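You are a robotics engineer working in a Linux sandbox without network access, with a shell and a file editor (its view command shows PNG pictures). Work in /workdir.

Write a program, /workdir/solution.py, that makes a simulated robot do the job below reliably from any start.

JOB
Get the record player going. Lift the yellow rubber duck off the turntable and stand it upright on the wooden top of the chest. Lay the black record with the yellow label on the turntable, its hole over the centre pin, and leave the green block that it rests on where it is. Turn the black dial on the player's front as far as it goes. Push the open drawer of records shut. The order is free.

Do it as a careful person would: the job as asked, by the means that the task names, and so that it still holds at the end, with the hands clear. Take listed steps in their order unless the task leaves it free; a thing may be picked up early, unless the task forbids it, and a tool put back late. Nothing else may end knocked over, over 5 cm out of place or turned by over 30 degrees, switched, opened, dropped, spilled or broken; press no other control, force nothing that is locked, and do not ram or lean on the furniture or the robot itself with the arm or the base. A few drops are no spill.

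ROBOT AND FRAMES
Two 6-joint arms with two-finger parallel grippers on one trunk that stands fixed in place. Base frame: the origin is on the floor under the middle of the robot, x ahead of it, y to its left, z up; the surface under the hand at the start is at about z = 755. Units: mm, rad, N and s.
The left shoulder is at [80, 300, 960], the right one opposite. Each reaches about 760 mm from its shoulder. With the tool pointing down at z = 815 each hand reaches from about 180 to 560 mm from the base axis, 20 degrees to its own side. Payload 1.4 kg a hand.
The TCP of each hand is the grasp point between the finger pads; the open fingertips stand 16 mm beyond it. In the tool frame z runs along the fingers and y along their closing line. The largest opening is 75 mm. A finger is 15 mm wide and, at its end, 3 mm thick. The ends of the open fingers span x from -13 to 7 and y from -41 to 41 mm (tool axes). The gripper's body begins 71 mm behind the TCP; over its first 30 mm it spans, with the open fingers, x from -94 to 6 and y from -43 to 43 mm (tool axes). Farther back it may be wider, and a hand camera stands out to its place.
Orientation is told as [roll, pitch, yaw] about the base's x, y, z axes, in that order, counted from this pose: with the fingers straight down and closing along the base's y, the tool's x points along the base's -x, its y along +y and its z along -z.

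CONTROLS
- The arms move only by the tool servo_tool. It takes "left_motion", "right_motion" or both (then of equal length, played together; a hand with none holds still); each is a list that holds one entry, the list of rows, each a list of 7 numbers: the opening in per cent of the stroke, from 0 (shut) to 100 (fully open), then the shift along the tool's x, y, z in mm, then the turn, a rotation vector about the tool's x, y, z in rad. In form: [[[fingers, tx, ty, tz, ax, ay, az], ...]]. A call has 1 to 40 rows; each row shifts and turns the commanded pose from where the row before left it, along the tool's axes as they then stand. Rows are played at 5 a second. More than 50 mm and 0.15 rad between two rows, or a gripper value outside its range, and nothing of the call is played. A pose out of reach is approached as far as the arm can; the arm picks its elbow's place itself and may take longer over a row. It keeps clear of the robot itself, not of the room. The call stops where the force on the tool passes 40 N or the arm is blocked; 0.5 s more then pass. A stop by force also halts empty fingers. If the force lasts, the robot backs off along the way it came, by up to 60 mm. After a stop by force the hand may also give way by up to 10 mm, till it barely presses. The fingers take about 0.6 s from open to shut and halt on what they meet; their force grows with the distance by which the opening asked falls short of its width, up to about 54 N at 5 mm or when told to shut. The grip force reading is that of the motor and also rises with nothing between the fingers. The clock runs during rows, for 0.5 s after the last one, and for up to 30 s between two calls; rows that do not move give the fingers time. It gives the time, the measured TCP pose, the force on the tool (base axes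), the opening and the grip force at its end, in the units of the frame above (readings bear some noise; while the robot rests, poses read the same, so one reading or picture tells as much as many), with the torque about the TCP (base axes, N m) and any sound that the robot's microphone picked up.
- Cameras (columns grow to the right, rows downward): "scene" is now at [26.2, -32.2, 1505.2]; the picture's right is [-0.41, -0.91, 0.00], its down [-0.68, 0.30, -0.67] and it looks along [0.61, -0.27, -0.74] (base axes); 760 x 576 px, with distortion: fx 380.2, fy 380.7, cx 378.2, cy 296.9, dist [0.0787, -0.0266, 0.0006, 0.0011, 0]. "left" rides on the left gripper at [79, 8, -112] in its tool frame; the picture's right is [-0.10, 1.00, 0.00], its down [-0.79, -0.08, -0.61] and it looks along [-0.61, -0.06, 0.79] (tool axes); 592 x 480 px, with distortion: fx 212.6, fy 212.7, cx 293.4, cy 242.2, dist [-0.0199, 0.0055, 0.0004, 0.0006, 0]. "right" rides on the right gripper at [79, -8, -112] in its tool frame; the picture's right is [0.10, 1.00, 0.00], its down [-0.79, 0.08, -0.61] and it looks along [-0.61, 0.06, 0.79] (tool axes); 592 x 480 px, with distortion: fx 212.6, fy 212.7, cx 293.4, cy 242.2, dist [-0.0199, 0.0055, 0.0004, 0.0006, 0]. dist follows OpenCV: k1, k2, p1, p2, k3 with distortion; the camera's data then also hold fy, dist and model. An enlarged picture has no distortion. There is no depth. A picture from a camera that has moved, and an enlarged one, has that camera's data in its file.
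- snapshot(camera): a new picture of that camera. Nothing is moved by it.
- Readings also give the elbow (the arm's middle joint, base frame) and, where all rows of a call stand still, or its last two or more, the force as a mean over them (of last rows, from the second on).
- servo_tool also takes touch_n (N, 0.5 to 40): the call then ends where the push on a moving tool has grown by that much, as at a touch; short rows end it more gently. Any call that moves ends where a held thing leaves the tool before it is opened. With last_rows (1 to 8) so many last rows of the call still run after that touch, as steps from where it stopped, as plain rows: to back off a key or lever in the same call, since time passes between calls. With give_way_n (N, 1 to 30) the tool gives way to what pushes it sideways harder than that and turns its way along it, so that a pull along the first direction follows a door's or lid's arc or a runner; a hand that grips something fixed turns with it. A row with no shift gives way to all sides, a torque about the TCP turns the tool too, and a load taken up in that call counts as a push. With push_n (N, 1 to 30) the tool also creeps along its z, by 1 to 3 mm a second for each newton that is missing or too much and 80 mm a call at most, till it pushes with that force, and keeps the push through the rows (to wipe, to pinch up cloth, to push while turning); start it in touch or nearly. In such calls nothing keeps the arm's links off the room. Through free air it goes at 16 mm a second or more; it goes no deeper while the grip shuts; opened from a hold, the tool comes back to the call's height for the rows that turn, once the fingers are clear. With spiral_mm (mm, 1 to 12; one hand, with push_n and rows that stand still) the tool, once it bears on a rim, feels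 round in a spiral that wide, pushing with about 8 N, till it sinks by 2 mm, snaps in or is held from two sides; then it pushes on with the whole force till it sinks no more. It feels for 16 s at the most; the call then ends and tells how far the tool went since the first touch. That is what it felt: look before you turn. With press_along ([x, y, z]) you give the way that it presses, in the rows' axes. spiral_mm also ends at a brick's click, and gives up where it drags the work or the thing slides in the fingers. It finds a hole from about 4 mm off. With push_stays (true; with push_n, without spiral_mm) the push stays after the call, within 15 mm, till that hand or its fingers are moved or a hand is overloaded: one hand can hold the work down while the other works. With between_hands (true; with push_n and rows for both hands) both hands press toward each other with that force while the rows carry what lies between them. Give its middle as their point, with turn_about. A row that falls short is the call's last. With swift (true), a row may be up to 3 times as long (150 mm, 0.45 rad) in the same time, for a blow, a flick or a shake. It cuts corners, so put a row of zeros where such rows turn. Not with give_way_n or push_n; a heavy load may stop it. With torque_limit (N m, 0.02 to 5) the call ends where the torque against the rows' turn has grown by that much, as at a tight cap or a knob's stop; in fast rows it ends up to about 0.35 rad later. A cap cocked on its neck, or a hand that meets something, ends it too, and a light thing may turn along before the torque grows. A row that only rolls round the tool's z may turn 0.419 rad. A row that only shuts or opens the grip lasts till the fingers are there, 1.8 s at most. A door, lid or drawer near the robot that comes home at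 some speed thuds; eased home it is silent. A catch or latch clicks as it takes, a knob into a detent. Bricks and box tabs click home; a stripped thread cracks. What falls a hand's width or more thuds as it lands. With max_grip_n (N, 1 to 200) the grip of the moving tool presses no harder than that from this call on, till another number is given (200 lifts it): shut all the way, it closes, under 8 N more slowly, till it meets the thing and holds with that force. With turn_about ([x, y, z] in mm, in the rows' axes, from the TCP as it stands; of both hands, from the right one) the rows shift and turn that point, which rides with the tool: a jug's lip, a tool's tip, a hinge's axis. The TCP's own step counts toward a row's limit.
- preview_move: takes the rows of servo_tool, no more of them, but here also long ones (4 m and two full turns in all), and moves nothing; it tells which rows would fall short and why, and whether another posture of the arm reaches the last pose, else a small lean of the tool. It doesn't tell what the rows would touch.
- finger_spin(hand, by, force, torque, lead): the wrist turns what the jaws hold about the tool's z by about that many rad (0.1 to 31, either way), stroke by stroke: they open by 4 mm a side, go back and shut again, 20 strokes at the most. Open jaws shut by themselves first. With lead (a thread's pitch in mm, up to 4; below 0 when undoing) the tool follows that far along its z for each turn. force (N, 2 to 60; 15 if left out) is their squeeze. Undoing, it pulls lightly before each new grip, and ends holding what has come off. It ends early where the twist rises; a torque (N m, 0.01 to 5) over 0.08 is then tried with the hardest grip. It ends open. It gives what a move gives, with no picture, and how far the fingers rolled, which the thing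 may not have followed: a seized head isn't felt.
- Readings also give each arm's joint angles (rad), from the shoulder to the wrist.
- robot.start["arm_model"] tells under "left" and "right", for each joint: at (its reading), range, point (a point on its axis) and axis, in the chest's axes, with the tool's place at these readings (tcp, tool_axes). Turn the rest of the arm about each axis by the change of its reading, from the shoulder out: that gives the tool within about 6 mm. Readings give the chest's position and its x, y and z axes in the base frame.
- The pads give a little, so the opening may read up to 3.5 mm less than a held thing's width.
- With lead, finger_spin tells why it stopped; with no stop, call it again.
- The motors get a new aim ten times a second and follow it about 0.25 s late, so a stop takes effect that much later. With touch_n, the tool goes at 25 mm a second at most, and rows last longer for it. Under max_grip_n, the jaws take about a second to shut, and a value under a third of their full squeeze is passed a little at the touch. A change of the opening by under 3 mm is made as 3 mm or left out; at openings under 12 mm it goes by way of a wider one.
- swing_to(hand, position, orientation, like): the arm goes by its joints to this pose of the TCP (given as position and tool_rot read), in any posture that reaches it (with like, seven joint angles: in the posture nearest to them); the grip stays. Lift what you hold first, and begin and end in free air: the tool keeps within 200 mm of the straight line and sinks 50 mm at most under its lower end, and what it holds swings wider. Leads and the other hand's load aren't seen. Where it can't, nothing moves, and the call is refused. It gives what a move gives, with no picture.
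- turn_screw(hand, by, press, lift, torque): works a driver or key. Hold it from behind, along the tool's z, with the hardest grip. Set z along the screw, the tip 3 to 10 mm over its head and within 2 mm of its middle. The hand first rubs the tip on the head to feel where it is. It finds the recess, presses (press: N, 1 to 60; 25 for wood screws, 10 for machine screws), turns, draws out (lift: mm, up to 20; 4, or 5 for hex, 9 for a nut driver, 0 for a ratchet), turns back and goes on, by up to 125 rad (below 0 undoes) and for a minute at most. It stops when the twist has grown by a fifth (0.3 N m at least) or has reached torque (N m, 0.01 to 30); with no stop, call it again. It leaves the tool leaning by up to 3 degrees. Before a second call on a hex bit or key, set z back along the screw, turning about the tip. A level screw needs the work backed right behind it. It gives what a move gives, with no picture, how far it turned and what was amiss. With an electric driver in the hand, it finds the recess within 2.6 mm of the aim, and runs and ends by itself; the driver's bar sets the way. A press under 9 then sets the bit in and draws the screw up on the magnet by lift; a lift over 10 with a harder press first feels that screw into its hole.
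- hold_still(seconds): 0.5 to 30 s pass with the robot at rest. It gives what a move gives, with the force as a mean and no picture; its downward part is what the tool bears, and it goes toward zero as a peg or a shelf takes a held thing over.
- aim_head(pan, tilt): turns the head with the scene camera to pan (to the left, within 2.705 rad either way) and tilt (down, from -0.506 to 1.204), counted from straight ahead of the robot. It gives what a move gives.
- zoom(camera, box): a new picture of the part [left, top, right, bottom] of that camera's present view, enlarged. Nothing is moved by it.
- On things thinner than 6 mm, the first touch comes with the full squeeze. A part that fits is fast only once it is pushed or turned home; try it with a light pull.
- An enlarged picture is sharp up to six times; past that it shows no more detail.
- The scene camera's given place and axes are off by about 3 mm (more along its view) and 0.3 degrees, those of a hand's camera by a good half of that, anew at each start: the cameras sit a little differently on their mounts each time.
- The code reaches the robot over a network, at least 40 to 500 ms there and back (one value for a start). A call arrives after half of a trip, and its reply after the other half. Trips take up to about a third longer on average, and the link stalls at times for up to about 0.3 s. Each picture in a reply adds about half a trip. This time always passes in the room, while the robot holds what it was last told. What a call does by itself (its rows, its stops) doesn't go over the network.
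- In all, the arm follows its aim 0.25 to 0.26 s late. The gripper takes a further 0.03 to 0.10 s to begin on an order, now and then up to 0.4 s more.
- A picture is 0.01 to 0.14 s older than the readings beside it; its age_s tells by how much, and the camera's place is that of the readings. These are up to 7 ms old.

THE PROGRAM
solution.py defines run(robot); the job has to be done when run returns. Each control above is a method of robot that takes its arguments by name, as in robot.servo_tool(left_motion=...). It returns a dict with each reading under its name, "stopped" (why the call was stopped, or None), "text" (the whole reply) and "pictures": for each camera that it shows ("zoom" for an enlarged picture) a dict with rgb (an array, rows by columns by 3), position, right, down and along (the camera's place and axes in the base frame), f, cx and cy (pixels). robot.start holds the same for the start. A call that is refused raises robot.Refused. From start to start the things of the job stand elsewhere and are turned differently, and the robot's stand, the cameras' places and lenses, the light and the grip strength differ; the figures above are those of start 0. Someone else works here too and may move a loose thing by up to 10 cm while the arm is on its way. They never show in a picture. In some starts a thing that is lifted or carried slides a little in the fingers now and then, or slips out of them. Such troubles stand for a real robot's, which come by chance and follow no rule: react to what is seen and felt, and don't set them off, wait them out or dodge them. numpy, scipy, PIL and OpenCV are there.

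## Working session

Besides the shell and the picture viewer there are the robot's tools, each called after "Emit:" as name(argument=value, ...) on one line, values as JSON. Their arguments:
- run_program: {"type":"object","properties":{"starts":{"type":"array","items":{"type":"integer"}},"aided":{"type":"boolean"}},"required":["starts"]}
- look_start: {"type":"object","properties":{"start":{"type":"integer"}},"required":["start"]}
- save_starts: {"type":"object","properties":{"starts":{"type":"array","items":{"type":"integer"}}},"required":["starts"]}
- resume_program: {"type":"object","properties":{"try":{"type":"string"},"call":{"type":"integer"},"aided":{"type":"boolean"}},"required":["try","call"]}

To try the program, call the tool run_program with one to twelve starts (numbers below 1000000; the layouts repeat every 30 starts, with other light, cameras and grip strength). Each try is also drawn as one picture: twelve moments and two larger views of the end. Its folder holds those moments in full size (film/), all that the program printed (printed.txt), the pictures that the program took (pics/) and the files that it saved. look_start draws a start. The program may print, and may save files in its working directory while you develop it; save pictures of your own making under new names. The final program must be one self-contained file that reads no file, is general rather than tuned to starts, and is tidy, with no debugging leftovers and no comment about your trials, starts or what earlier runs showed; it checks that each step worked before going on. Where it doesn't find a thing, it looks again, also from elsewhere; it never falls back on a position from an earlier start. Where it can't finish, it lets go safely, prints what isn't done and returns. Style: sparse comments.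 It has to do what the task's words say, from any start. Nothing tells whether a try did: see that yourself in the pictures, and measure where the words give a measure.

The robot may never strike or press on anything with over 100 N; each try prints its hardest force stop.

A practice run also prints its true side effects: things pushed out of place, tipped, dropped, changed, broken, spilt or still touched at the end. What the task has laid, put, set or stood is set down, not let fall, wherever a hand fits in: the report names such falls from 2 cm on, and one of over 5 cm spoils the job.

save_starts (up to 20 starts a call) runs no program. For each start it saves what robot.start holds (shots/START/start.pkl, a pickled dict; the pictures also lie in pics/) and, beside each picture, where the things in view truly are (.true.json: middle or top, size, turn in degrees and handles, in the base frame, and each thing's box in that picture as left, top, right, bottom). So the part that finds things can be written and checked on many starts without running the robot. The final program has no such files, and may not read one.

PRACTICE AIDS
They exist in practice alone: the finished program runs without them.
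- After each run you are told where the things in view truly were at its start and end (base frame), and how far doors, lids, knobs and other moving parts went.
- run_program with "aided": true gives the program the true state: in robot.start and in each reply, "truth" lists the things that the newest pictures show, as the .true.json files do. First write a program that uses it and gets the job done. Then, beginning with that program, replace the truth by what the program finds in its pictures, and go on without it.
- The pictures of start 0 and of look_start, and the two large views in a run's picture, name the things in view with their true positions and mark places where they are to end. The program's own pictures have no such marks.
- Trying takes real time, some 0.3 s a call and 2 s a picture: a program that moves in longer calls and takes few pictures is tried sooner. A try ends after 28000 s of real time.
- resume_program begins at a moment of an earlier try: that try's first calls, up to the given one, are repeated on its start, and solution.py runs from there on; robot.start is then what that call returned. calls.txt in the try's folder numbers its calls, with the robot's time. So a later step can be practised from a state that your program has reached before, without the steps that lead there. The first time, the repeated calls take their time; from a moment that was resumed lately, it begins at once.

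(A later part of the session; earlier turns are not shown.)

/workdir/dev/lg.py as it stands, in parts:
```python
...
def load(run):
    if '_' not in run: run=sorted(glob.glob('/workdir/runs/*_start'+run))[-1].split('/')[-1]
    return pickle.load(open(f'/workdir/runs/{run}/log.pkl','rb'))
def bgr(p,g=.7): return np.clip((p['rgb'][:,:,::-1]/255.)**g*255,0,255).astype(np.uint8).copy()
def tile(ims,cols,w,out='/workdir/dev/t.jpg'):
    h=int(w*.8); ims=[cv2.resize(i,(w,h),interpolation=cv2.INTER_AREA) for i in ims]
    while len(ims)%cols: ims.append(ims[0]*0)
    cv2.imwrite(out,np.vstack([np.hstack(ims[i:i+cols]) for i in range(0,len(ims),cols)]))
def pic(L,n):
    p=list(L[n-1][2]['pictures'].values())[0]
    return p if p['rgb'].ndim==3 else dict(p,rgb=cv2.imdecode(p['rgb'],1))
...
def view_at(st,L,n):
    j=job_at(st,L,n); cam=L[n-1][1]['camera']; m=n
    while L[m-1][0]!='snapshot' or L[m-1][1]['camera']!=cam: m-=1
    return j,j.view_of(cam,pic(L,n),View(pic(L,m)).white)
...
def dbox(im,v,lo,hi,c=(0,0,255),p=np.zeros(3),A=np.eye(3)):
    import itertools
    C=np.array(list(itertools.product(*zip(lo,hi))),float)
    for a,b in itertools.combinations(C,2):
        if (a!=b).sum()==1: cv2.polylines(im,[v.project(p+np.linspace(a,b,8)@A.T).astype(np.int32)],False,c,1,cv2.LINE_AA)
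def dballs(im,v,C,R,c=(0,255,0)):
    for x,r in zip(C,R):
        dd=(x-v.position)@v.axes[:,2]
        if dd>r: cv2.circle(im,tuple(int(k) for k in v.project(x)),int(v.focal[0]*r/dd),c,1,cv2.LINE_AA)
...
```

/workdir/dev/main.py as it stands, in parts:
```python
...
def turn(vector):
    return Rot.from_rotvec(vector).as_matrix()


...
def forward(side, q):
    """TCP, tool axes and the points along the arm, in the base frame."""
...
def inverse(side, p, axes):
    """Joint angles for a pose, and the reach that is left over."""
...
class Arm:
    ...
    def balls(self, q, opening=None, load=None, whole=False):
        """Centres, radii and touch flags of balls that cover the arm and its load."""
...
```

View /workdir/runs/010_start21/film.png

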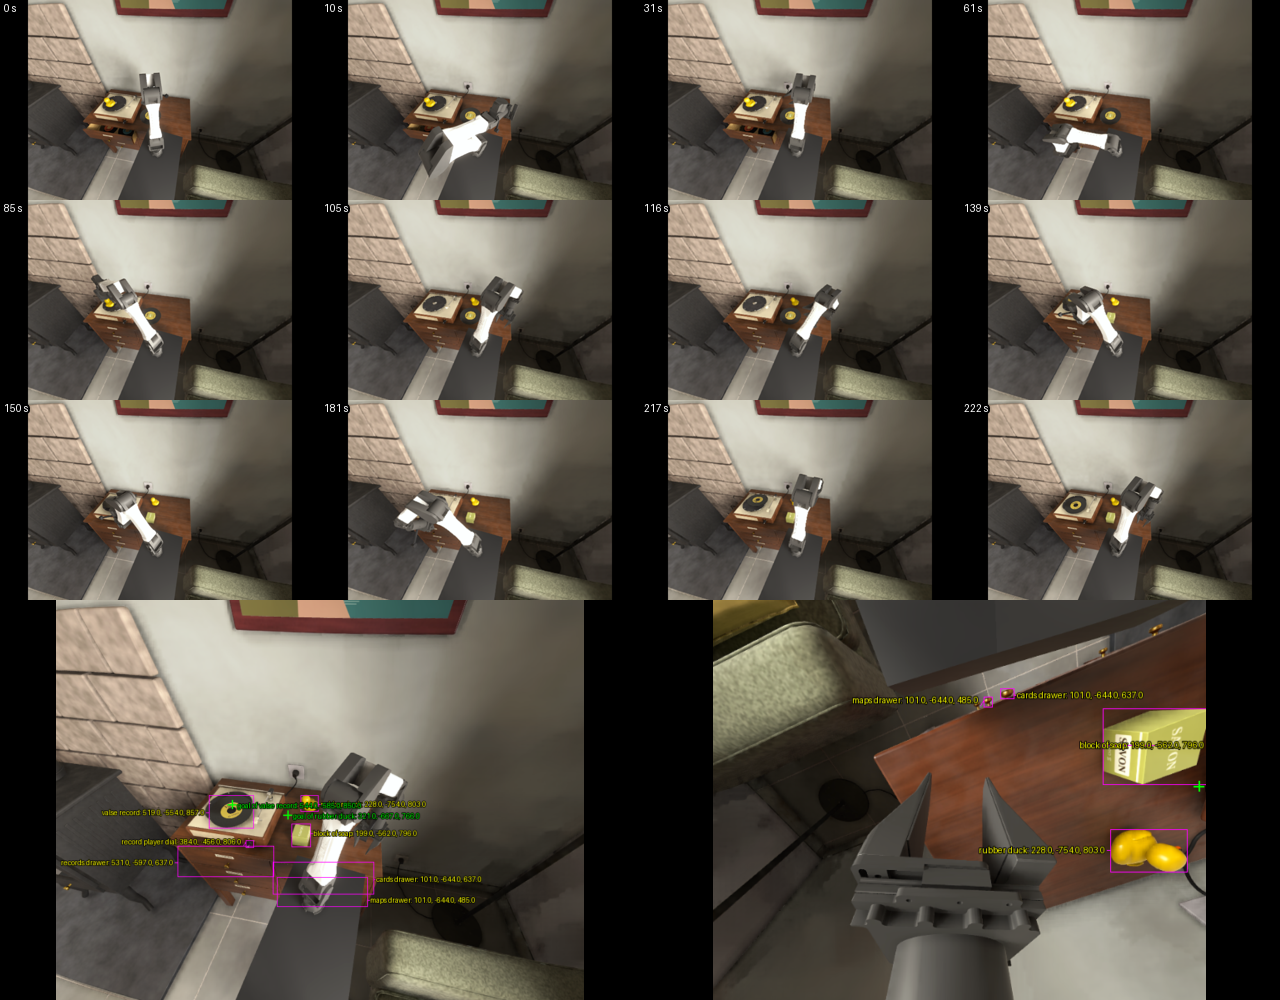

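```bash
cd /workdir; cat runs/010_start7/dev.txt | cut -c1-190 | awk 'NR>95' | head -150
```

```text
  #59 zoom scene survey 
find_label 1.00 [339.7 -59.   60.9] n [0.  0.1] 
find_duck 0.85 [297.6 170.6   0.4] 234 
  #60 zoom scene survey 
fit_duck 0.86 [297.4 173.8   0.6] 251 
survey duck [297.4 173.8   0.6] 251 record [339.7 -59.   60.9] n [0.  0.1] drawer 0.0 [1.3s]
  #61 snapshot scene _run_module_as_main 
  #62 zoom scene _run_module_as_main 
best the record 26
plan_record side 90 bias 15 az 176 pitch 10 yz 80.5 [3.4s]
  #63 t119 grip<pick_record<lay_record 1 p [405.5 115.5 151.1] F [-1  4 -1] T [5 1 5] w 74.8 0 q [-26  31 191  -1 157   0]  
  #64 t124 go<pick_record<lay_record 20 p [456.7 -35.9 119.7] F [ 1 -2  3] T [0 3 0] w 74.8 0 q [-69  47 248 -66  26  78]  
go [455.6 -36.1 124.4] az 176 pitch 10 yz 80.5 
  #65 snapshot right sight_player<sight_record<pick 
fit_player 131/176 [-0.   0.3  0.3] [ 0.5 -0.4 -0.3] strain 0 
learn [-18   2  -2 102 -33  -3  -1  -1   0   0   5   1   0  -1   3] [-18.6   8.7  -5.9] 
  #66 zoom right sight_record<pick_record<lay_r 
find_label 0.97 [340.6 -59.4  63.4] n [-0.  -0.1] 
best the record 13
  #67 t127 grip<pick_record<lay_record 1 p [456.7 -35.5 118.9] F [1 0 2] T [-3  0  4] w 71.8 0 q [-69  47 248 -66  27  78]  
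  #68 t128 line<pick_record<lay_record 4 p [457.1 -40.1  93.2] F [3 0 4] T [-9  4  9] w 71.8 0 q [-69  57 252 -84  27  79]  
  #69 t129 settle<line<pick_record<lay_re 1 p [457.8 -39.7  91.8] F [ 1  1 -2] T [1 2 7] w 71.8 0 q [-69  57 252 -85  29  79]  
  #70 t130 settle<line<pick_record<lay_re 2 p [455.9 -38.4  95.3] F [ 1  0 -3] T [-3 -3 -1] w 71.8 0 q [-68  57 252 -87  28  80]  
  #71 snapshot right sight_player<sight_record<pick 
fit_player 151/235 [-0.2  0.2  0.6] [ 0.3 -2.2 -0.6] strain 6 
learn [-18   3  -3 103 -32  -2  -3  -3  -2  -1  10   3   0  -2   3] [-18.7   8.9  -5.4] 
  #72 zoom right sight_record<pick_record<lay_r 
find_label 0.94 [340.9 -60.1  63.8] n [-0.3 -0.4] 
  #73 t133 line<pick_record<lay_record 2 p [457.  -41.2  80. ] F [-1  0 -1] T [ 2 -1  2] w 71.8 0 q [-68  63 252 -89  27  77]  
  #74 t134 settle<line<pick_record<lay_re 1 p [457.  -43.   80.9] F [ 0  4 -4] T [-3 -4  5] w 71.8 0 q [-68  63 252 -88  27  78]  
  #75 t135 settle<line<pick_record<lay_re 1 p [457.2 -40.8  83.7] F [ 1  1 -3] T [-1  5  4] w 71.8 0 q [-68  62 253 -92  27  80]  
  #76 t139 line<pick_record<lay_record 13 p [413.7 -49.3  79.9] F [ 0 -1  0] T [ 3  1 -5] w 71.8 0 q [ -53   71  256 -131   40  109]  
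  #77 t140 settle<line<pick_record<lay_re 1 p [412.4 -48.8  80.4] F [ 0 -1 -5] T [2 5 2] w 71.8 0 q [ -52   70  256 -128   41  108]  
  #78 t141 settle<line<pick_record<lay_re 1 p [414.  -46.3  83.5] F [-2  2 -5] T [-17   0   0] w 71.8 0 q [ -53   68  256 -127   41  107]  
  #79 t144 grip<pick_record<lay_record 6 p [413.9 -45.4  83.9] F [-1  0  0] T [ 2 -4  2] w 1.1 51 q [ -53   68  256 -127   42  107]  
  #80 t146 line<pick_record<lay_record 7 p [413.2 -48.1 109.4] F [-1  2 -3] T [5 4 4] w 1.1 50 q [ -53   54  259 -116   42  107]  
  #81 t148 line<pick_record<lay_record 6 p [412.2 -46.2 151.2] F [-1  0 -3] T [ 4 -6 -6] w 1.1 52 q [-52  34 257 -94  43 108]  
best the turntable 14
  #82 t154 go<lay_record 21 p [ 53.  -56.4 158.2] F [7 0 0] T [ 3 -1  7] w 1.1 51 q [ 56  89 156 -70 246 178]  
  #83 t155 settle<go<lay_record 2 p [ 50.4 -55.6 165.6] F [ 1  1 -1] T [-2  4  6] w 1.1 51 q [ 56  89 154 -70 247 178]  
go [ 50.9 -55.9 163. ] az 116 pitch 10 yz 80.0 
  #84 snapshot right sight_player<lay_record  TRUE record [  3   0 150] y31 t10
fit_player 110/161 [-0.1  0.6  0.6] [-1.7 -3.3  2.1] strain 2 
learn [-19   3   0 102 -31  -2  -3  -1   2   4   7  -1   0  -2   3] [-18.4   9.2  -4.7] 
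  #85 snapshot scene sight_hold<lay_record 
  #86 zoom scene sight_hold<lay_record 
fit_label 0.98 [  3.1   1.  150.2] n [-4.6  9.2] 
sight_hold [22.6 -1.  71.2] 
best the turntable 14
  #87 t158 line<lay_record 2 p [ 50.3 -57.8 129.3] F [ 7 -2  2] T [-3 -6 -2] w 1.1 51 q [ 57  96 155 -76 245 174]  
  #88 t160 settle<line<lay_record 1 p [ 51.9 -52.  133.1] F [ 5 -2  1] T [-6 -4  6] w 1.1 51 q [ 56  96 155 -78 245 174]  
  #89 t160 settle<line<lay_record 1 p [ 49.7 -53.5 133.7] F [ 5 -1  1] T [-3  3  5] w 1.1 51 q [ 56  97 153 -77 246 174]  
  #90 snapshot right sight_player<lay_record  TRUE record [  0  -2 121] y32 t10 TRUE pivot 1
fit_player 107/179 [-0.  -0.1 -0.1] [-0.3  0.9 -0.8] strain 1 
learn [-19   4   0 100 -31  -2  -2  -1   2   3   6  -1   0  -2   3] [-18.2   9.1  -4.3] 
  #91 snapshot scene sight_hold<lay_record 
  #92 zoom scene sight_hold<lay_record 
fit_label 0.98 [ -1.7  -0.6 120.1] n [-6.2  8.2] 
sight_hold [22.6 -1.  72. ] 
  #93 t163 line<lay_record 2 p [ 52.5 -53.6 123.8] F [ 1 -1  2] T [ -8 -14   6] w 1.1 51 q [ 56  98 154 -78 246 175]  
  #94 t164 settle<line<lay_record 2 p [ 53.5 -52.1 124.8] F [-2 -1  0] T [-4 -9  2] w 1.1 51 q [ 56  98 154 -78 246 175]  
  #95 t166 settle<line<lay_record 1 p [ 52.5 -54.2 125.6] F [4 0 0] T [-8 -4  6] w 1.1 51 q [ 56  98 154 -78 246 174]  
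  #96 t166 settle<line<lay_record 1 p [ 50.2 -54.7 128.3] F [2 0 0] T [-1 -1 -1] w 1.1 51 q [ 56  98 154 -78 245 174]  
  #97 t168 line<lay_record 3 p [ 48.6 -52.3 127.6] F [ 7 -2  5] T [-11 -27 -12] w 1.1 50 q [ 56 100 153 -84 246 174]  
  #98 t169 settle<line<lay_record 2 p [ 48.5 -52.  128.1] F [-3  0  4] T [-19 -45 -15] w 1.1 51 q [ 56 100 153 -84 246 174]  
  #99 t170 settle<line<lay_record 1 p [ 49.3 -51.5 126.2] F [0 0 7] T [-17 -43  -6] w 1.1 51 q [ 56 101 153 -84 247 175]  
  #100 t171 settle<line<lay_record 1 p [ 48.9 -53.2 126.8] F [-4  0  5] T [-25 -61 -21] w 1.1 51 q [ 56 101 153 -85 246 174]  
  #101 t172 settle<line<lay_record 1 p [ 48.8 -53.2 126.9] F [0 0 7] T [-17 -55 -16] w 1.1 50 q [ 56 101 153 -85 246 174]  
  #102 snapshot scene sight_hold<lay_record  TRUE record [ -3   6 118] y29 t8 TRUE pivot 2
  #103 zoom scene sight_hold<lay_record 
fit_label 0.98 [ -5.1   8.9 116.2] n [-3.8  7.2] 
sight_hold [20.9  1.  80.2] 
  #104 t174 grip<lay_record 5 p [ 48.8 -53.1 129.3] F [1 0 1] T [ 4  1 -1] w 11.0 0 q [ 56 100 153 -85 246 174]  ["right hand out of reach, approached as far as the arm can: row 1 (row 1: th
  #105 snapshot scene sight_hold<lay_record  TRUE record [ -5   8 105] y30 t14
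  #106 zoom scene sight_hold<lay_record 
fit_label 0.23 [  7.   -3.4 117.3] n [-3.8  7.5] 
sight_hold [22.6 -1.  72. ] 
  #107 t178 line<lay_record 10 p [ 81.9 -88.6 118.8] F [1 0 4] T [ -7 -41   1] w 49.7 0 q [  62   98  177 -114  252  174]  
  #108 t180 line<lay_record 4 p [101.4 -99.  119.9] F [-6  0 -5] T [ 6  5 -3] w 50.2 0 q [  64   87  188 -102  254  177]  
  #109 t186 park<survey 25 p [414.  113.6 112. ] F [-4  6 -2] T [  6   4 -12] w 50.2 0 q [-27  36 202 -18 155  -1]  
  #110 snapshot scene survey  TRUE record [10 11 85] y36 t0 TRUE pivot 8
find_label 0.94 [-9.7 32.2 62.3] n [ 1.  -1.1] 
  #111 zoom scene survey 
find_label 0.90 [13.9  7.3 90.8] n [-0.4  0.5] 
find_duck 0.85 [297.5 170.8   0.5] 233 
  #112 zoom scene survey 
fit_duck 0.85 [297.3 173.8   0.7] 251 
survey duck [297.3 173.8   0.7] 251 record [13.9  7.3 90.8] n [-0.4  0.5] drawer 0.0 [1.5s]
best the dial 12
  #113 t190 grip<turn_dial 1 p [413.2 112.5 111.1] F [-2  3  0] T [ 1  1 -4] w 46.1 0 q [-27  36 202 -18 155  -1]  
  #114 t199 go<turn_dial 40 p [  79.4 -306.3   31.5] F [1 0 1] T [-11   0   2] w 46.1 0 q [ 94 110  98  50 192 -58]  
  #115 t202 go<turn_dial 14 p [ 155.  -211.1   -5.7] F [9 3 4] T [-3  1 -5] w 46.1 0 q [  96  143   86   87  265 -124]  
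  #116 t204 settle<go<turn_dial 3 p [ 153.4 -209.4    4.2] F [-7 -3 -4] T [-7  1  1] w 46.1 0 q [  95  140   90   85  266 -126]  
  #117 t205 settle<go<turn_dial 1 p [ 151.  -207.6    6.3] F [-8 -4 -4] T [-5  1 -2] w 46.1 0 q [  95  140   90   83  266 -127]  
  #118 t206 settle<go<turn_dial 1 p [ 151.9 -209.     6.2] F [7 4 1] T [ 6 -1  7] w 46.1 0 q [  95  139   90   84  265 -125]  
  #119 t207 settle<go<turn_dial 1 p [ 150.3 -208.2    8.5] F [ 2  1 -1] T [-1  2 -3] w 46.1 0 q [  95  139   89   84  265 -125]  
go [ 145.  -208.4   40. ] az 96 pitch 29 yz -10.0 
  #120 snapshot right sight_player<turn_dial 
fit_player 16/81 [0.5 0.9 0. ] [-0.9 -0.1  6.1] strain 3 
  #121 zoom right turn_dial<_run_module_as_main 
best the dial 12
  #122 t209 line<turn_dial 3 p [ 157.  -190.5  -10.6] F [ 3 -1 -1] T [-2  4 -4] w 46.1 0 q [  92  138  100   70  265 -134]  
  #123 t211 settle<line<turn_dial 2 p [ 155.  -190.4   -5.5] F [ 8 -1 -2] T [-4 12 -9] w 46.2 1 q [  91  137   99   71  264 -134]  
  #124 t212 settle<line<turn_dial 1 p [ 153.9 -189.6   -3.2] F [ 2 -2 -3] T [-8  6 -5] w 46.2 1 q [  91  136   99   72  263 -134]  
  #125 t212 settle<line<turn_dial 1 p [ 153.9 -189.6   -3.2] F [ 2 -2 -4] T [-9  6 -5] w 46.2 0 q [  91  136   99   72  263 -134]  
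  #126 t213 settle<line<turn_dial 1 p [ 153.9 -189.6   -3.2] F [ 2 -2 -3] T [-7  1 -8] w 46.2 0 q [  91  136   99   72  263 -134]  
  #127 snapshot right sight_player<turn_dial 
fit_player 11/49 [ 0.6  1.4 -0. ] [-1.4 -0.2  8.2] strain 4 
  #128 zoom right turn_dial<_run_module_as_main 
  #129 t217 line<turn_dial 9 p [ 160.5 -184.5  -22. ] F [-7 -3 -6] T [3 4 5] w 46.0 0 q [  90  139  101   68  263 -138]  
  #130 t218 settle<line<turn_dial 2 p [ 161.4 -183.5  -20.8] F [ 2  0 -5] T [ 6 -2  5] w 46.1 0 q [  90  138  102   68  262 -139]  
  #131 t219 settle<line<turn_dial 1 p [ 161.4 -184.2  -20.7] F [-1 -1 -7] T [ 13 -21   5] w 46.1 0 q [  90  138  102   69  261 -137]  
  #132 t220 settle<line<turn_dial 1 p [ 161.2 -183.5  -20.5] F [-1 -2 -7] T [ 4 -8  7] w 46.0 0 q [  90  138  102   69  260 -138]  
  #133 t221 settle<line<turn_dial 1 p [ 161.2 -183.4  -20.5] F [-5 -4 -9] T [ 13 -15   2] w 46.0 0 q [  90  137  103   68  260 -139]  
  #134 t224 line<turn_dial 13 p [ 159.1 -176.3  -26.9] F [-4 -7 -5] T [-25   1 -15] w 46.2 0 q [  88  135  110   55  260 -144]  
  #135 t226 settle<line<turn_dial 2 p [ 159.2 -175.3  -23.6] F [-3 -8 -8] T [  9  -6 -11] w 45.8 0 q [  88  135  109   59  258 -145]  
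  #136 t227 settle<line<turn_dial 1 p [ 159.2 -175.3  -23.6] F [ 2 -6 -6] T [-5 -1 -1] w 45.8 0 q [  88  135  109   59  258 -145]  
  #137 t228 settle<line<turn_dial 1 p [ 159.2 -175.3  -23.6] F [ 2 -6 -6] T [0 6 0] w 45.8 0 q [  88  135  109   59  258 -145]  
  #138 t229 settle<line<turn_dial 1 p [ 159.2 -175.3  -23.6] F [ 2 -6 -7] T [6 4 0] w 45.8 0 q [  88  135  109   59  258 -145]  
  #139 t231 grip<turn_dial 1 p [ 147.8 -176.2  -22.1] F [-8 -6 -8] T [-7 -7  7] w 0.0 2 q [  88  134  107   54  257 -149]  
  #140 snapshot right turn_dial<_run_module_as_main 
  #141 t235 turn_dial 14 p [ 151.2 -174.9  -25.7] F [-6 -4 -6] T [-18  -8  12] w 0.0 2 q [  88  128  134    4  264 -144]  
  #142 t239 turn_dial 14 p [ 150.9 -175.1  -27.5] F [-1 -4 -3] T [  9 -15  -1] w 0.0 2 q [  88  128  149  -42  267 -145]  
  #143 t242 turn_dial 14 p [ 150.1 -174.4  -26.1] F [-3 -4 -4] T [  0 -16   9] w 0.0 2 q [  89  136  153  -90  274 -149]  
  #144 t246 turn_dial 14 p [ 149.7 -174.6  -23.5] F [ 2 -4 -1] T [  2 -11   6] w 0.0 2 q [  89  148  144 -130  280 -152]  
  #145 snapshot right turn_dial<_run_module_as_main 
  #146 t252 grip<turn_dial 1 p [ 149.6 -175.7  -26.1] F [ 4 -4 -2] T [66 13 13] w 4.3 0 q [  89  150  143 -132  280 -154]  
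  #147 t254 line<turn_dial 6 p [ 146.9 -182.8  -25.3] F [-12   9 -15] T [60 40 10] w 4.6 0 q [  91  151  140 -131  283 -151]  
  #148 snapshot right sight_player<turn_dial  TRUE drawer 0
fit_player 34/63 [-0.1  0.5  0.1] [-0.7 -0.1  0.5] strain 0 
  #149 zoom right turn_dial<_run_module_as_main 
  #150 t258 park<survey 34 p [ 144.9 -180.6  -22.9] F [ 4 -2  1] T [ 54  12 -28] w 3.4 0 q [ 90 139 134 -74 291 -94] stopped in row 11 (right hand): the arm was blocked (hand on something ou
```

```bash
cd /workdir/dev; cat > q1.py <<'E'
from lg import *
import os
for r in sorted(os.listdir('../runs')):
    try: st,L=load(r)
    except Exception as e: print(r,'-'); continue
    for i,l in enumerate(L):
        o=l[2]
        if o.get('stopped') or 'reach' in o.get('text',''):
            print(r,i+1,l[3][:30] if len(l)>3 else '', o.get('stopped'),'|',[t for t in o['text'].split('\n') if ':' not in t[:25] or 'reach' in t][:3])
st,L=load('010_start7'); print(L[103][2]['text']); print(L[103][1]); print(L[103][2].keys())
E
python q1.py | cut -c1-900
```

```text
003_start10 -
004_start5 -Traceback (most recent call last):
  File "/workdir/dev/q1.py", line 8, in <module>
    if o.get('stopped') or 'reach' in o.get('text',''):
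       ^^^^^
AttributeError: 'numpy.ndarray' object has no attribute 'get'
```

```bash
cd /workdir/dev; sed -i "s/for r in sorted(os.listdir('..\/runs')):/for r in sorted(os.listdir('..\/runs'))[5:]:/" q1.py; python q1.py | cut -c1-900
```

```text
008_start7 -
010_start21 117 turn_dial stopped in row 10 (right hand): the held thing left the tool; the commanded pose is now the measured one | ["right joints allow a turn about the tool's z of: [0.524, -3.665]", 'stopped in row 10 (right hand): the held thing left the tool; the commanded pose is now the measured one']
010_start7 104 grip<lay_record None | ["right hand out of reach, approached as far as the arm can: row 1 (row 1: the arm can't take that pose from this posture; short by 0.0 mm and 0.087 rad)", "right joints allow a turn about the tool's z of: [0.175, -3.665]"]
010_start7 150 park<survey stopped in row 11 (right hand): the arm was blocked (hand on something outside); the commanded pose is now the measured one | ["right joints allow a turn about the tool's z of: [2.967, -1.047]", 'stopped in row 11 (right hand): the arm was blocked (hand on something outside); the commanded pose is now the measured one']
time_s: 174.5
left_position: [225.6, 388.3, 962.6]
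left_tool_rot: [-0.012, -0.541, 0.499]
left_contact_force: [1.3, -0.6, 1.5]
left_mean force: [1.31, -0.14, 2.09]
left_torque: [0.01, 0.04, -0.09]
left_width: 75.0
left_grasp_force: 0.1
left_joint angles: [-0.499, -0.695, 0.0, 2.393, 0.902, 1.559, -0.002]
left_elbow: [-71.0, 229.0, 1162.9]
right_position: [658.2, -43.1, 916.7]
right_tool_rot: [1.498, 0.073, -1.909]
right_contact_force: [-0.8, -0.1, 0.9]
right_mean force: [-0.56, -0.57, -0.14]
right_torque: [-0.02, -0.04, -0.01]
right_width: 11.0
right_grasp_force: 0.3
right_joint angles: [0.564, 1.004, 0.0, 1.532, -0.85, 2.464, 1.735]
right_elbow: [265.1, -169.9, 1102.0]
right hand out of reach, approached as far as the arm can: row 1 (row 1: the arm can't take that pose from this posture; short by 0.0 mm and 0.087 rad)
right joints allow a turn about the tool's z of: [0.175, -3.665]
chest position: [-0.1, -0.1, 960.2]
chest axes: [[1.0, 0.0, 0.0], [0.0, 1.0, 0.0], [0.0, 0.0, 1.0]]
head pan, tilt: [-0.218, 1.035]
{'right_motion': [[[14.506666666666666, 0.0, 0.0, 0.0, 0.0, 0.0, 0.0], [27.546666666666667, 0.0, 0.0, 0.0, 0.0, 0.0, 0.0], [40.586666666666666, 0.0, 0.0, 0.0, 0.0, 0.0, 0.0], [53.626666666666665, 0.0, 0.0, 0.0, 0.0, 0.0, 0.0], [66.66666666666667, 0.0, 0.0, 0.0, 0.0, 0.0, 0.0]]]}
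dict_keys(['stopped', 'text', 'time_s', 'left_position', 'left_tool_rot', 'left_contact_force', 'left_mean force', 'left_torque', 'left_width', 'left_grasp_force', 'left_joint angles', 'left_elbow', 'right_position', 'right_tool_rot', 'right_contact_force', 'right_mean force', 'right_torque', 'right_width', 'right_grasp_force', 'right_joint angles', 'right_elbow', 'right hand out of reach, approached as far as the arm can', "right joints allow a turn about the tool's z of", 'chest position', 'chest axes', 'head pan, tilt', 'truth', 'pictures'])
```

```bash
cd /workdir/dev; cat > q2.py <<'E'
from lg import *
st,L=load('010_start7')
Q=lambda o:np.array(o['right_joint angles'])[[0,1,3,4,5,6]]
p,R,_=forward(-1,Q(st))
for i,l in enumerate(L):
    if l[0]=='servo_tool' and 'right_motion' in l[1]:
        for r in l[1]['right_motion'][0]:
            r=np.array(r); p=p+R@r[1:4]; R=R@turn(r[4:])
        pm,Rm,_=forward(-1,Q(l[2])); qc,_=inverse(-1,p,R)
        if i+1 in (20,40,60,82) or 92<i<120: print(i+1,l[3][:20],'cmd-meas',p-pm,d(Rot.from_matrix(Rm.T@R).as_rotvec()),np.round((qc-Q(l[2]))*1e3))
E
python q2.py
```

```text
20 urge<shut_drawer cmd-meas [ 21.3 -39.2   1.6] [ 6.3 -1.7 -0.5] [-63.  10. -13. -12.  53. -29.]
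82 go<lay_record cmd-meas [1.2 3.3 0.4] [-0.1 -0.3  0.4] [  6.  11. -22.  12.  12.   8.]
94 settle<line<lay_reco cmd-meas [1.  1.4 9.7] [-0.8 -0.3  0.9] [  4.  -8. -11.  -1.  12.   2.]
95 settle<line<lay_reco cmd-meas [ 2.1  1.9 12.3] [-1.1 -0.2  1.2] [  3.  -8. -16.  -3.  10.  -1.]
96 settle<line<lay_reco cmd-meas [ 2.   3.3 12. ] [-0.9  0.3  1.4] [  3.  -8. -15.  -3.   1.   5.]
97 line<lay_record cmd-meas [ -1.4  -0.6 -14.9] [ 1.2 -0.6 -1.1] [ 2. 20. -3. 19.  8.  9.]
98 settle<line<lay_reco cmd-meas [ -5.   -2.5 -30.4] [ 2.7 -0.7 -3. ] [ 2. 29. 12. 38.  6. 10.]
99 settle<line<lay_reco cmd-meas [ -6.5  -2.6 -35.7] [ 3.2 -0.5 -3.6] [ 2. 33. 19. 40.  1. 10.]
100 settle<line<lay_reco cmd-meas [ -6.6  -2.7 -39.3] [ 3.9 -0.2 -3.8] [ 0. 33. 21. 54. -8. 17.]
101 settle<line<lay_reco cmd-meas [ -6.8  -2.3 -39.7] [ 4.  -0.  -3.5] [  0.  33.  22.  55. -12.  24.]
104 grip<lay_record cmd-meas [ -6.9  -2.2 -42.1] [ 4.1  0.  -3.5] [  0.  38.  22.  52. -13.  27.]
107 line<lay_record cmd-meas [ -3.7  -1.2 -24.8] [ 7.  -0.9 -6.6] [  1. -50.  14. 246.  -9.  55.]
108 line<lay_record cmd-meas [ 3.3  4.9 12.6] [ 3.8 -0.1 -3.2] [  1. -80. -35. 229. -11.  37.]
109 park<survey cmd-meas [ 3.1  1.4 27.1] [ 1.4  4.5 -3. ] [  23.  -13. -159.  250.   45.  -38.]
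113 grip<turn_dial cmd-meas [ 4.   1.1 28.3] [ 1.4  4.3 -3.1] [  23.  -13. -162.  250.   45.  -40.]
114 go<turn_dial cmd-meas [-9.9 -4.6  3.2] [-4.9  3.6 -1.5] [  -1.   50. -156.  210.  -39.    7.]
115 go<turn_dial cmd-meas [-11.4  -3.7  12.7] [-2.  -1.5 -5.1] [ 12. -70.  74.  67. -37. -22.]
116 settle<go<turn_dial cmd-meas [-4.4 -0.2 24.6] [-1.7 -1.7 -3. ] [  4. -72.  21.  97. -37. -11.]
117 settle<go<turn_dial cmd-meas [-3.7 -0.1 25.4] [-1.9 -1.8 -3. ] [  3. -66.   3. 115. -41.  -5.]
118 settle<go<turn_dial cmd-meas [-3.6 -0.6 22.1] [-2.2 -2.4 -2.9] [  1. -64.   5. 108. -52.  -7.]
119 settle<go<turn_dial cmd-meas [-3.6 -2.2 21.4] [-2.2 -2.  -3.5] [ -1. -64.  14. 103. -45. -15.]
```

```bash
cd /workdir/dev; python lg.py 010_start7 2 640 71 84 86 110
```

```text
(no output)
```

View /workdir/dev/t.jpg

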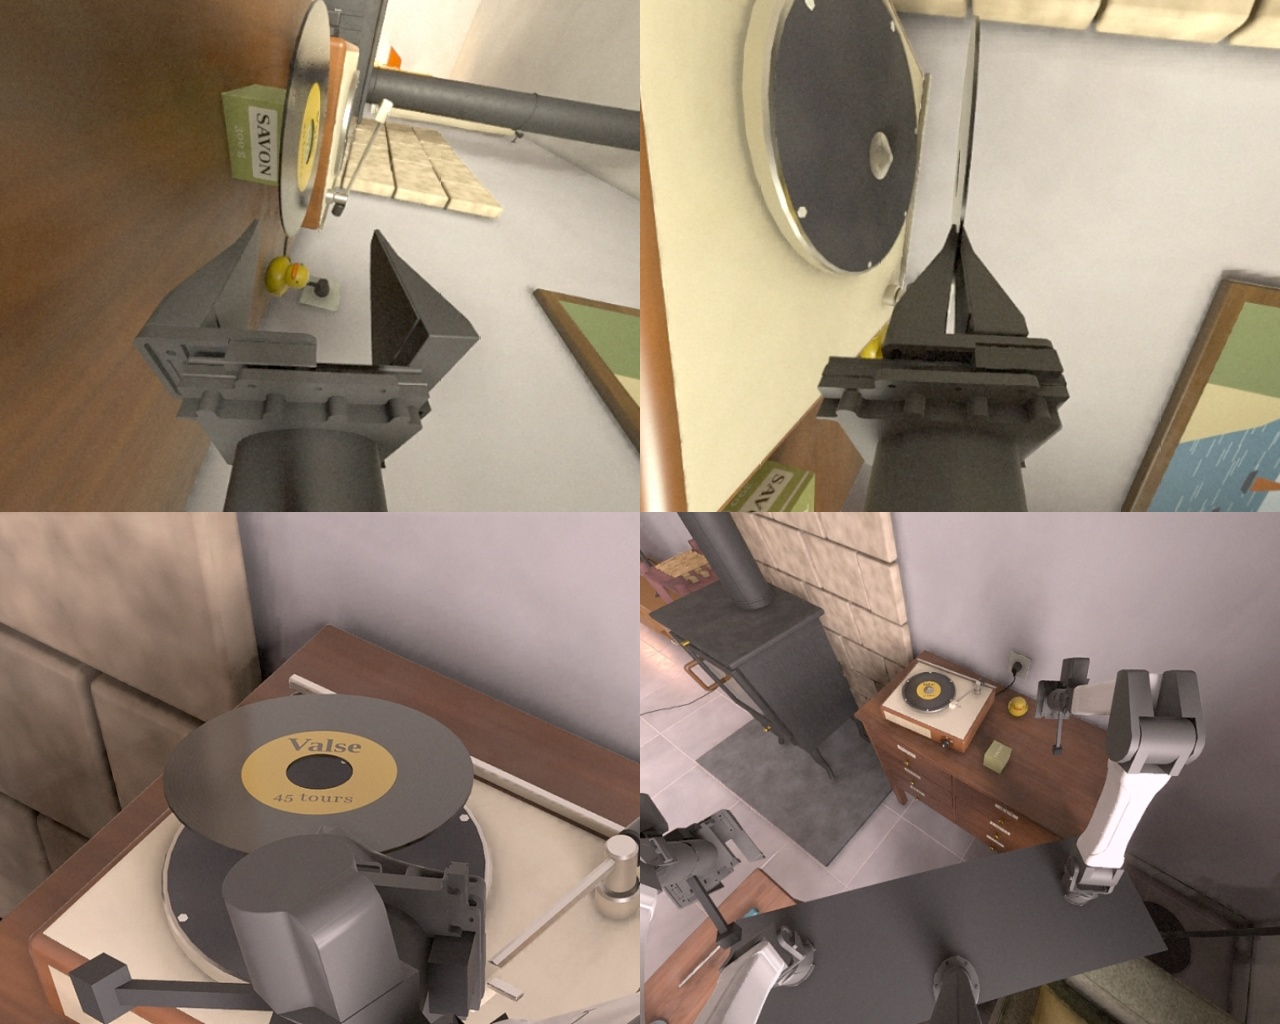

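```bash
cd /workdir/dev; grep -n "snapshot\|zoom" ../runs/010_start21/dev.txt | cut -c1-70 | awk '{printf "%s %s %s %s; ",$2,$3,$4,$5}'; cat > q3.py <<'E'
from lg import *
ims=[]
def tone(im,v):
    dbox(im,v,(145,-81,120),(183,-52,146)); 
    C=np.linspace([155,115,97],[155,-55,138],12); dballs(im,v,C,[6]*12); dballs(im,v,[np.array([155,85,92.])],[20],(255,0,0))
for r,ns in (('010_start7',(86,)),('010_start21',(9,11,13))):
    st,L=load(r)
    for n in ns:
        while L[n-1][0] not in('snapshot','zoom'): n+=1
        j,v=view_at(st,L,n); im=bgr(pic(L,n)); tone(im,v); ims.append(im)
st,L=load('010_start21')
for n,l in enumerate(L,1):
    if l[0]=='snapshot' and 'sight_hold' in l[3] and len(ims)<5:
        j,v=view_at(st,L,n); im=bgr(pic(L,n)); C,R,_=j.arm.balls(j.arm.q,whole=True,load=np.zeros((0,4))); dballs(im,v,C,R); ims.append(im)
st,L=load('010_start7'); n=110
j,v=view_at(st,L,n); im=bgr(pic(L,n)); C,R,_=j.arm.balls(j.arm.q,whole=True,load=np.zeros((0,4))); dballs(im,v,C,R); ims.append(im)
tile(ims,3,600)
E
python q3.py
```

```text
#2 snapshot scene locate_player<_run_module_as_m; #4 snapshot scene survey; #5 zoom scene survey; #6 zoom scene survey; #7 zoom scene survey; #8 zoom scene survey; #10 snapshot right sight_player<overview<calibrat; #12 snapshot right sight_player<overview<calibrat; #14 snapshot right sight_player<overview<calibrat; #18 snapshot right shut_drawer<_run_module_as_mai; #26 snapshot right shut_drawer<_run_module_as_mai; #28 snapshot scene survey; #29 zoom scene survey; #30 zoom scene survey; #31 zoom scene survey; #34 snapshot right sight_player<sight_duck<reach_; #36 snapshot right sight_player<sight_duck<reach_; #40 snapshot right move_duck<_run_module_as_main; #42 snapshot right move_duck<_run_module_as_main; #51 snapshot scene survey; #52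 zoom scene survey; #53 zoom scene survey; #54 snapshot scene _run_module_as_main; #55 zoom scene _run_module_as_main; #58 snapshot right sight_player<sight_record<pick; #59 zoom right sight_record<pick_record<lay_r; #62 snapshot right sight_player<sight_record<pick; #63 zoom right sight_record<pick_record<lay_r; #73 snapshot right sight_player<lay_record; #74 snapshot scene sight_hold<lay_record; #75 zoom scene sight_hold<lay_record; #78 snapshot right sight_player<lay_record; #79 snapshot scene sight_hold<lay_record; #80 zoom scene sight_hold<lay_record; #88 snapshot scene sight_hold<lay_record; #89 zoom scene sight_hold<lay_record; #91 snapshot scene sight_hold<lay_record; #92 zoom scene sight_hold<lay_record; #97 snapshot scene survey; #98 zoom scene survey; #99 zoom scene survey; #103 snapshot right sight_player<turn_dial; #104 zoom right turn_dial<_run_module_as_main; #107 snapshot right sight_player<turn_dial; #108 zoom right turn_dial<_run_module_as_main; #114 snapshot right turn_dial<_run_module_as_main; #119 snapshot right turn_dial<_run_module_as_main; #122 snapshot right sight_player<turn_dial; #123 zoom right turn_dial<_run_module_as_main; #126 snapshot scene survey; #127 zoom scene survey; #128 zoom scene survey; #129 snapshot scene _run_module_as_main; #130 zoom scene _run_module_as_main; 
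```

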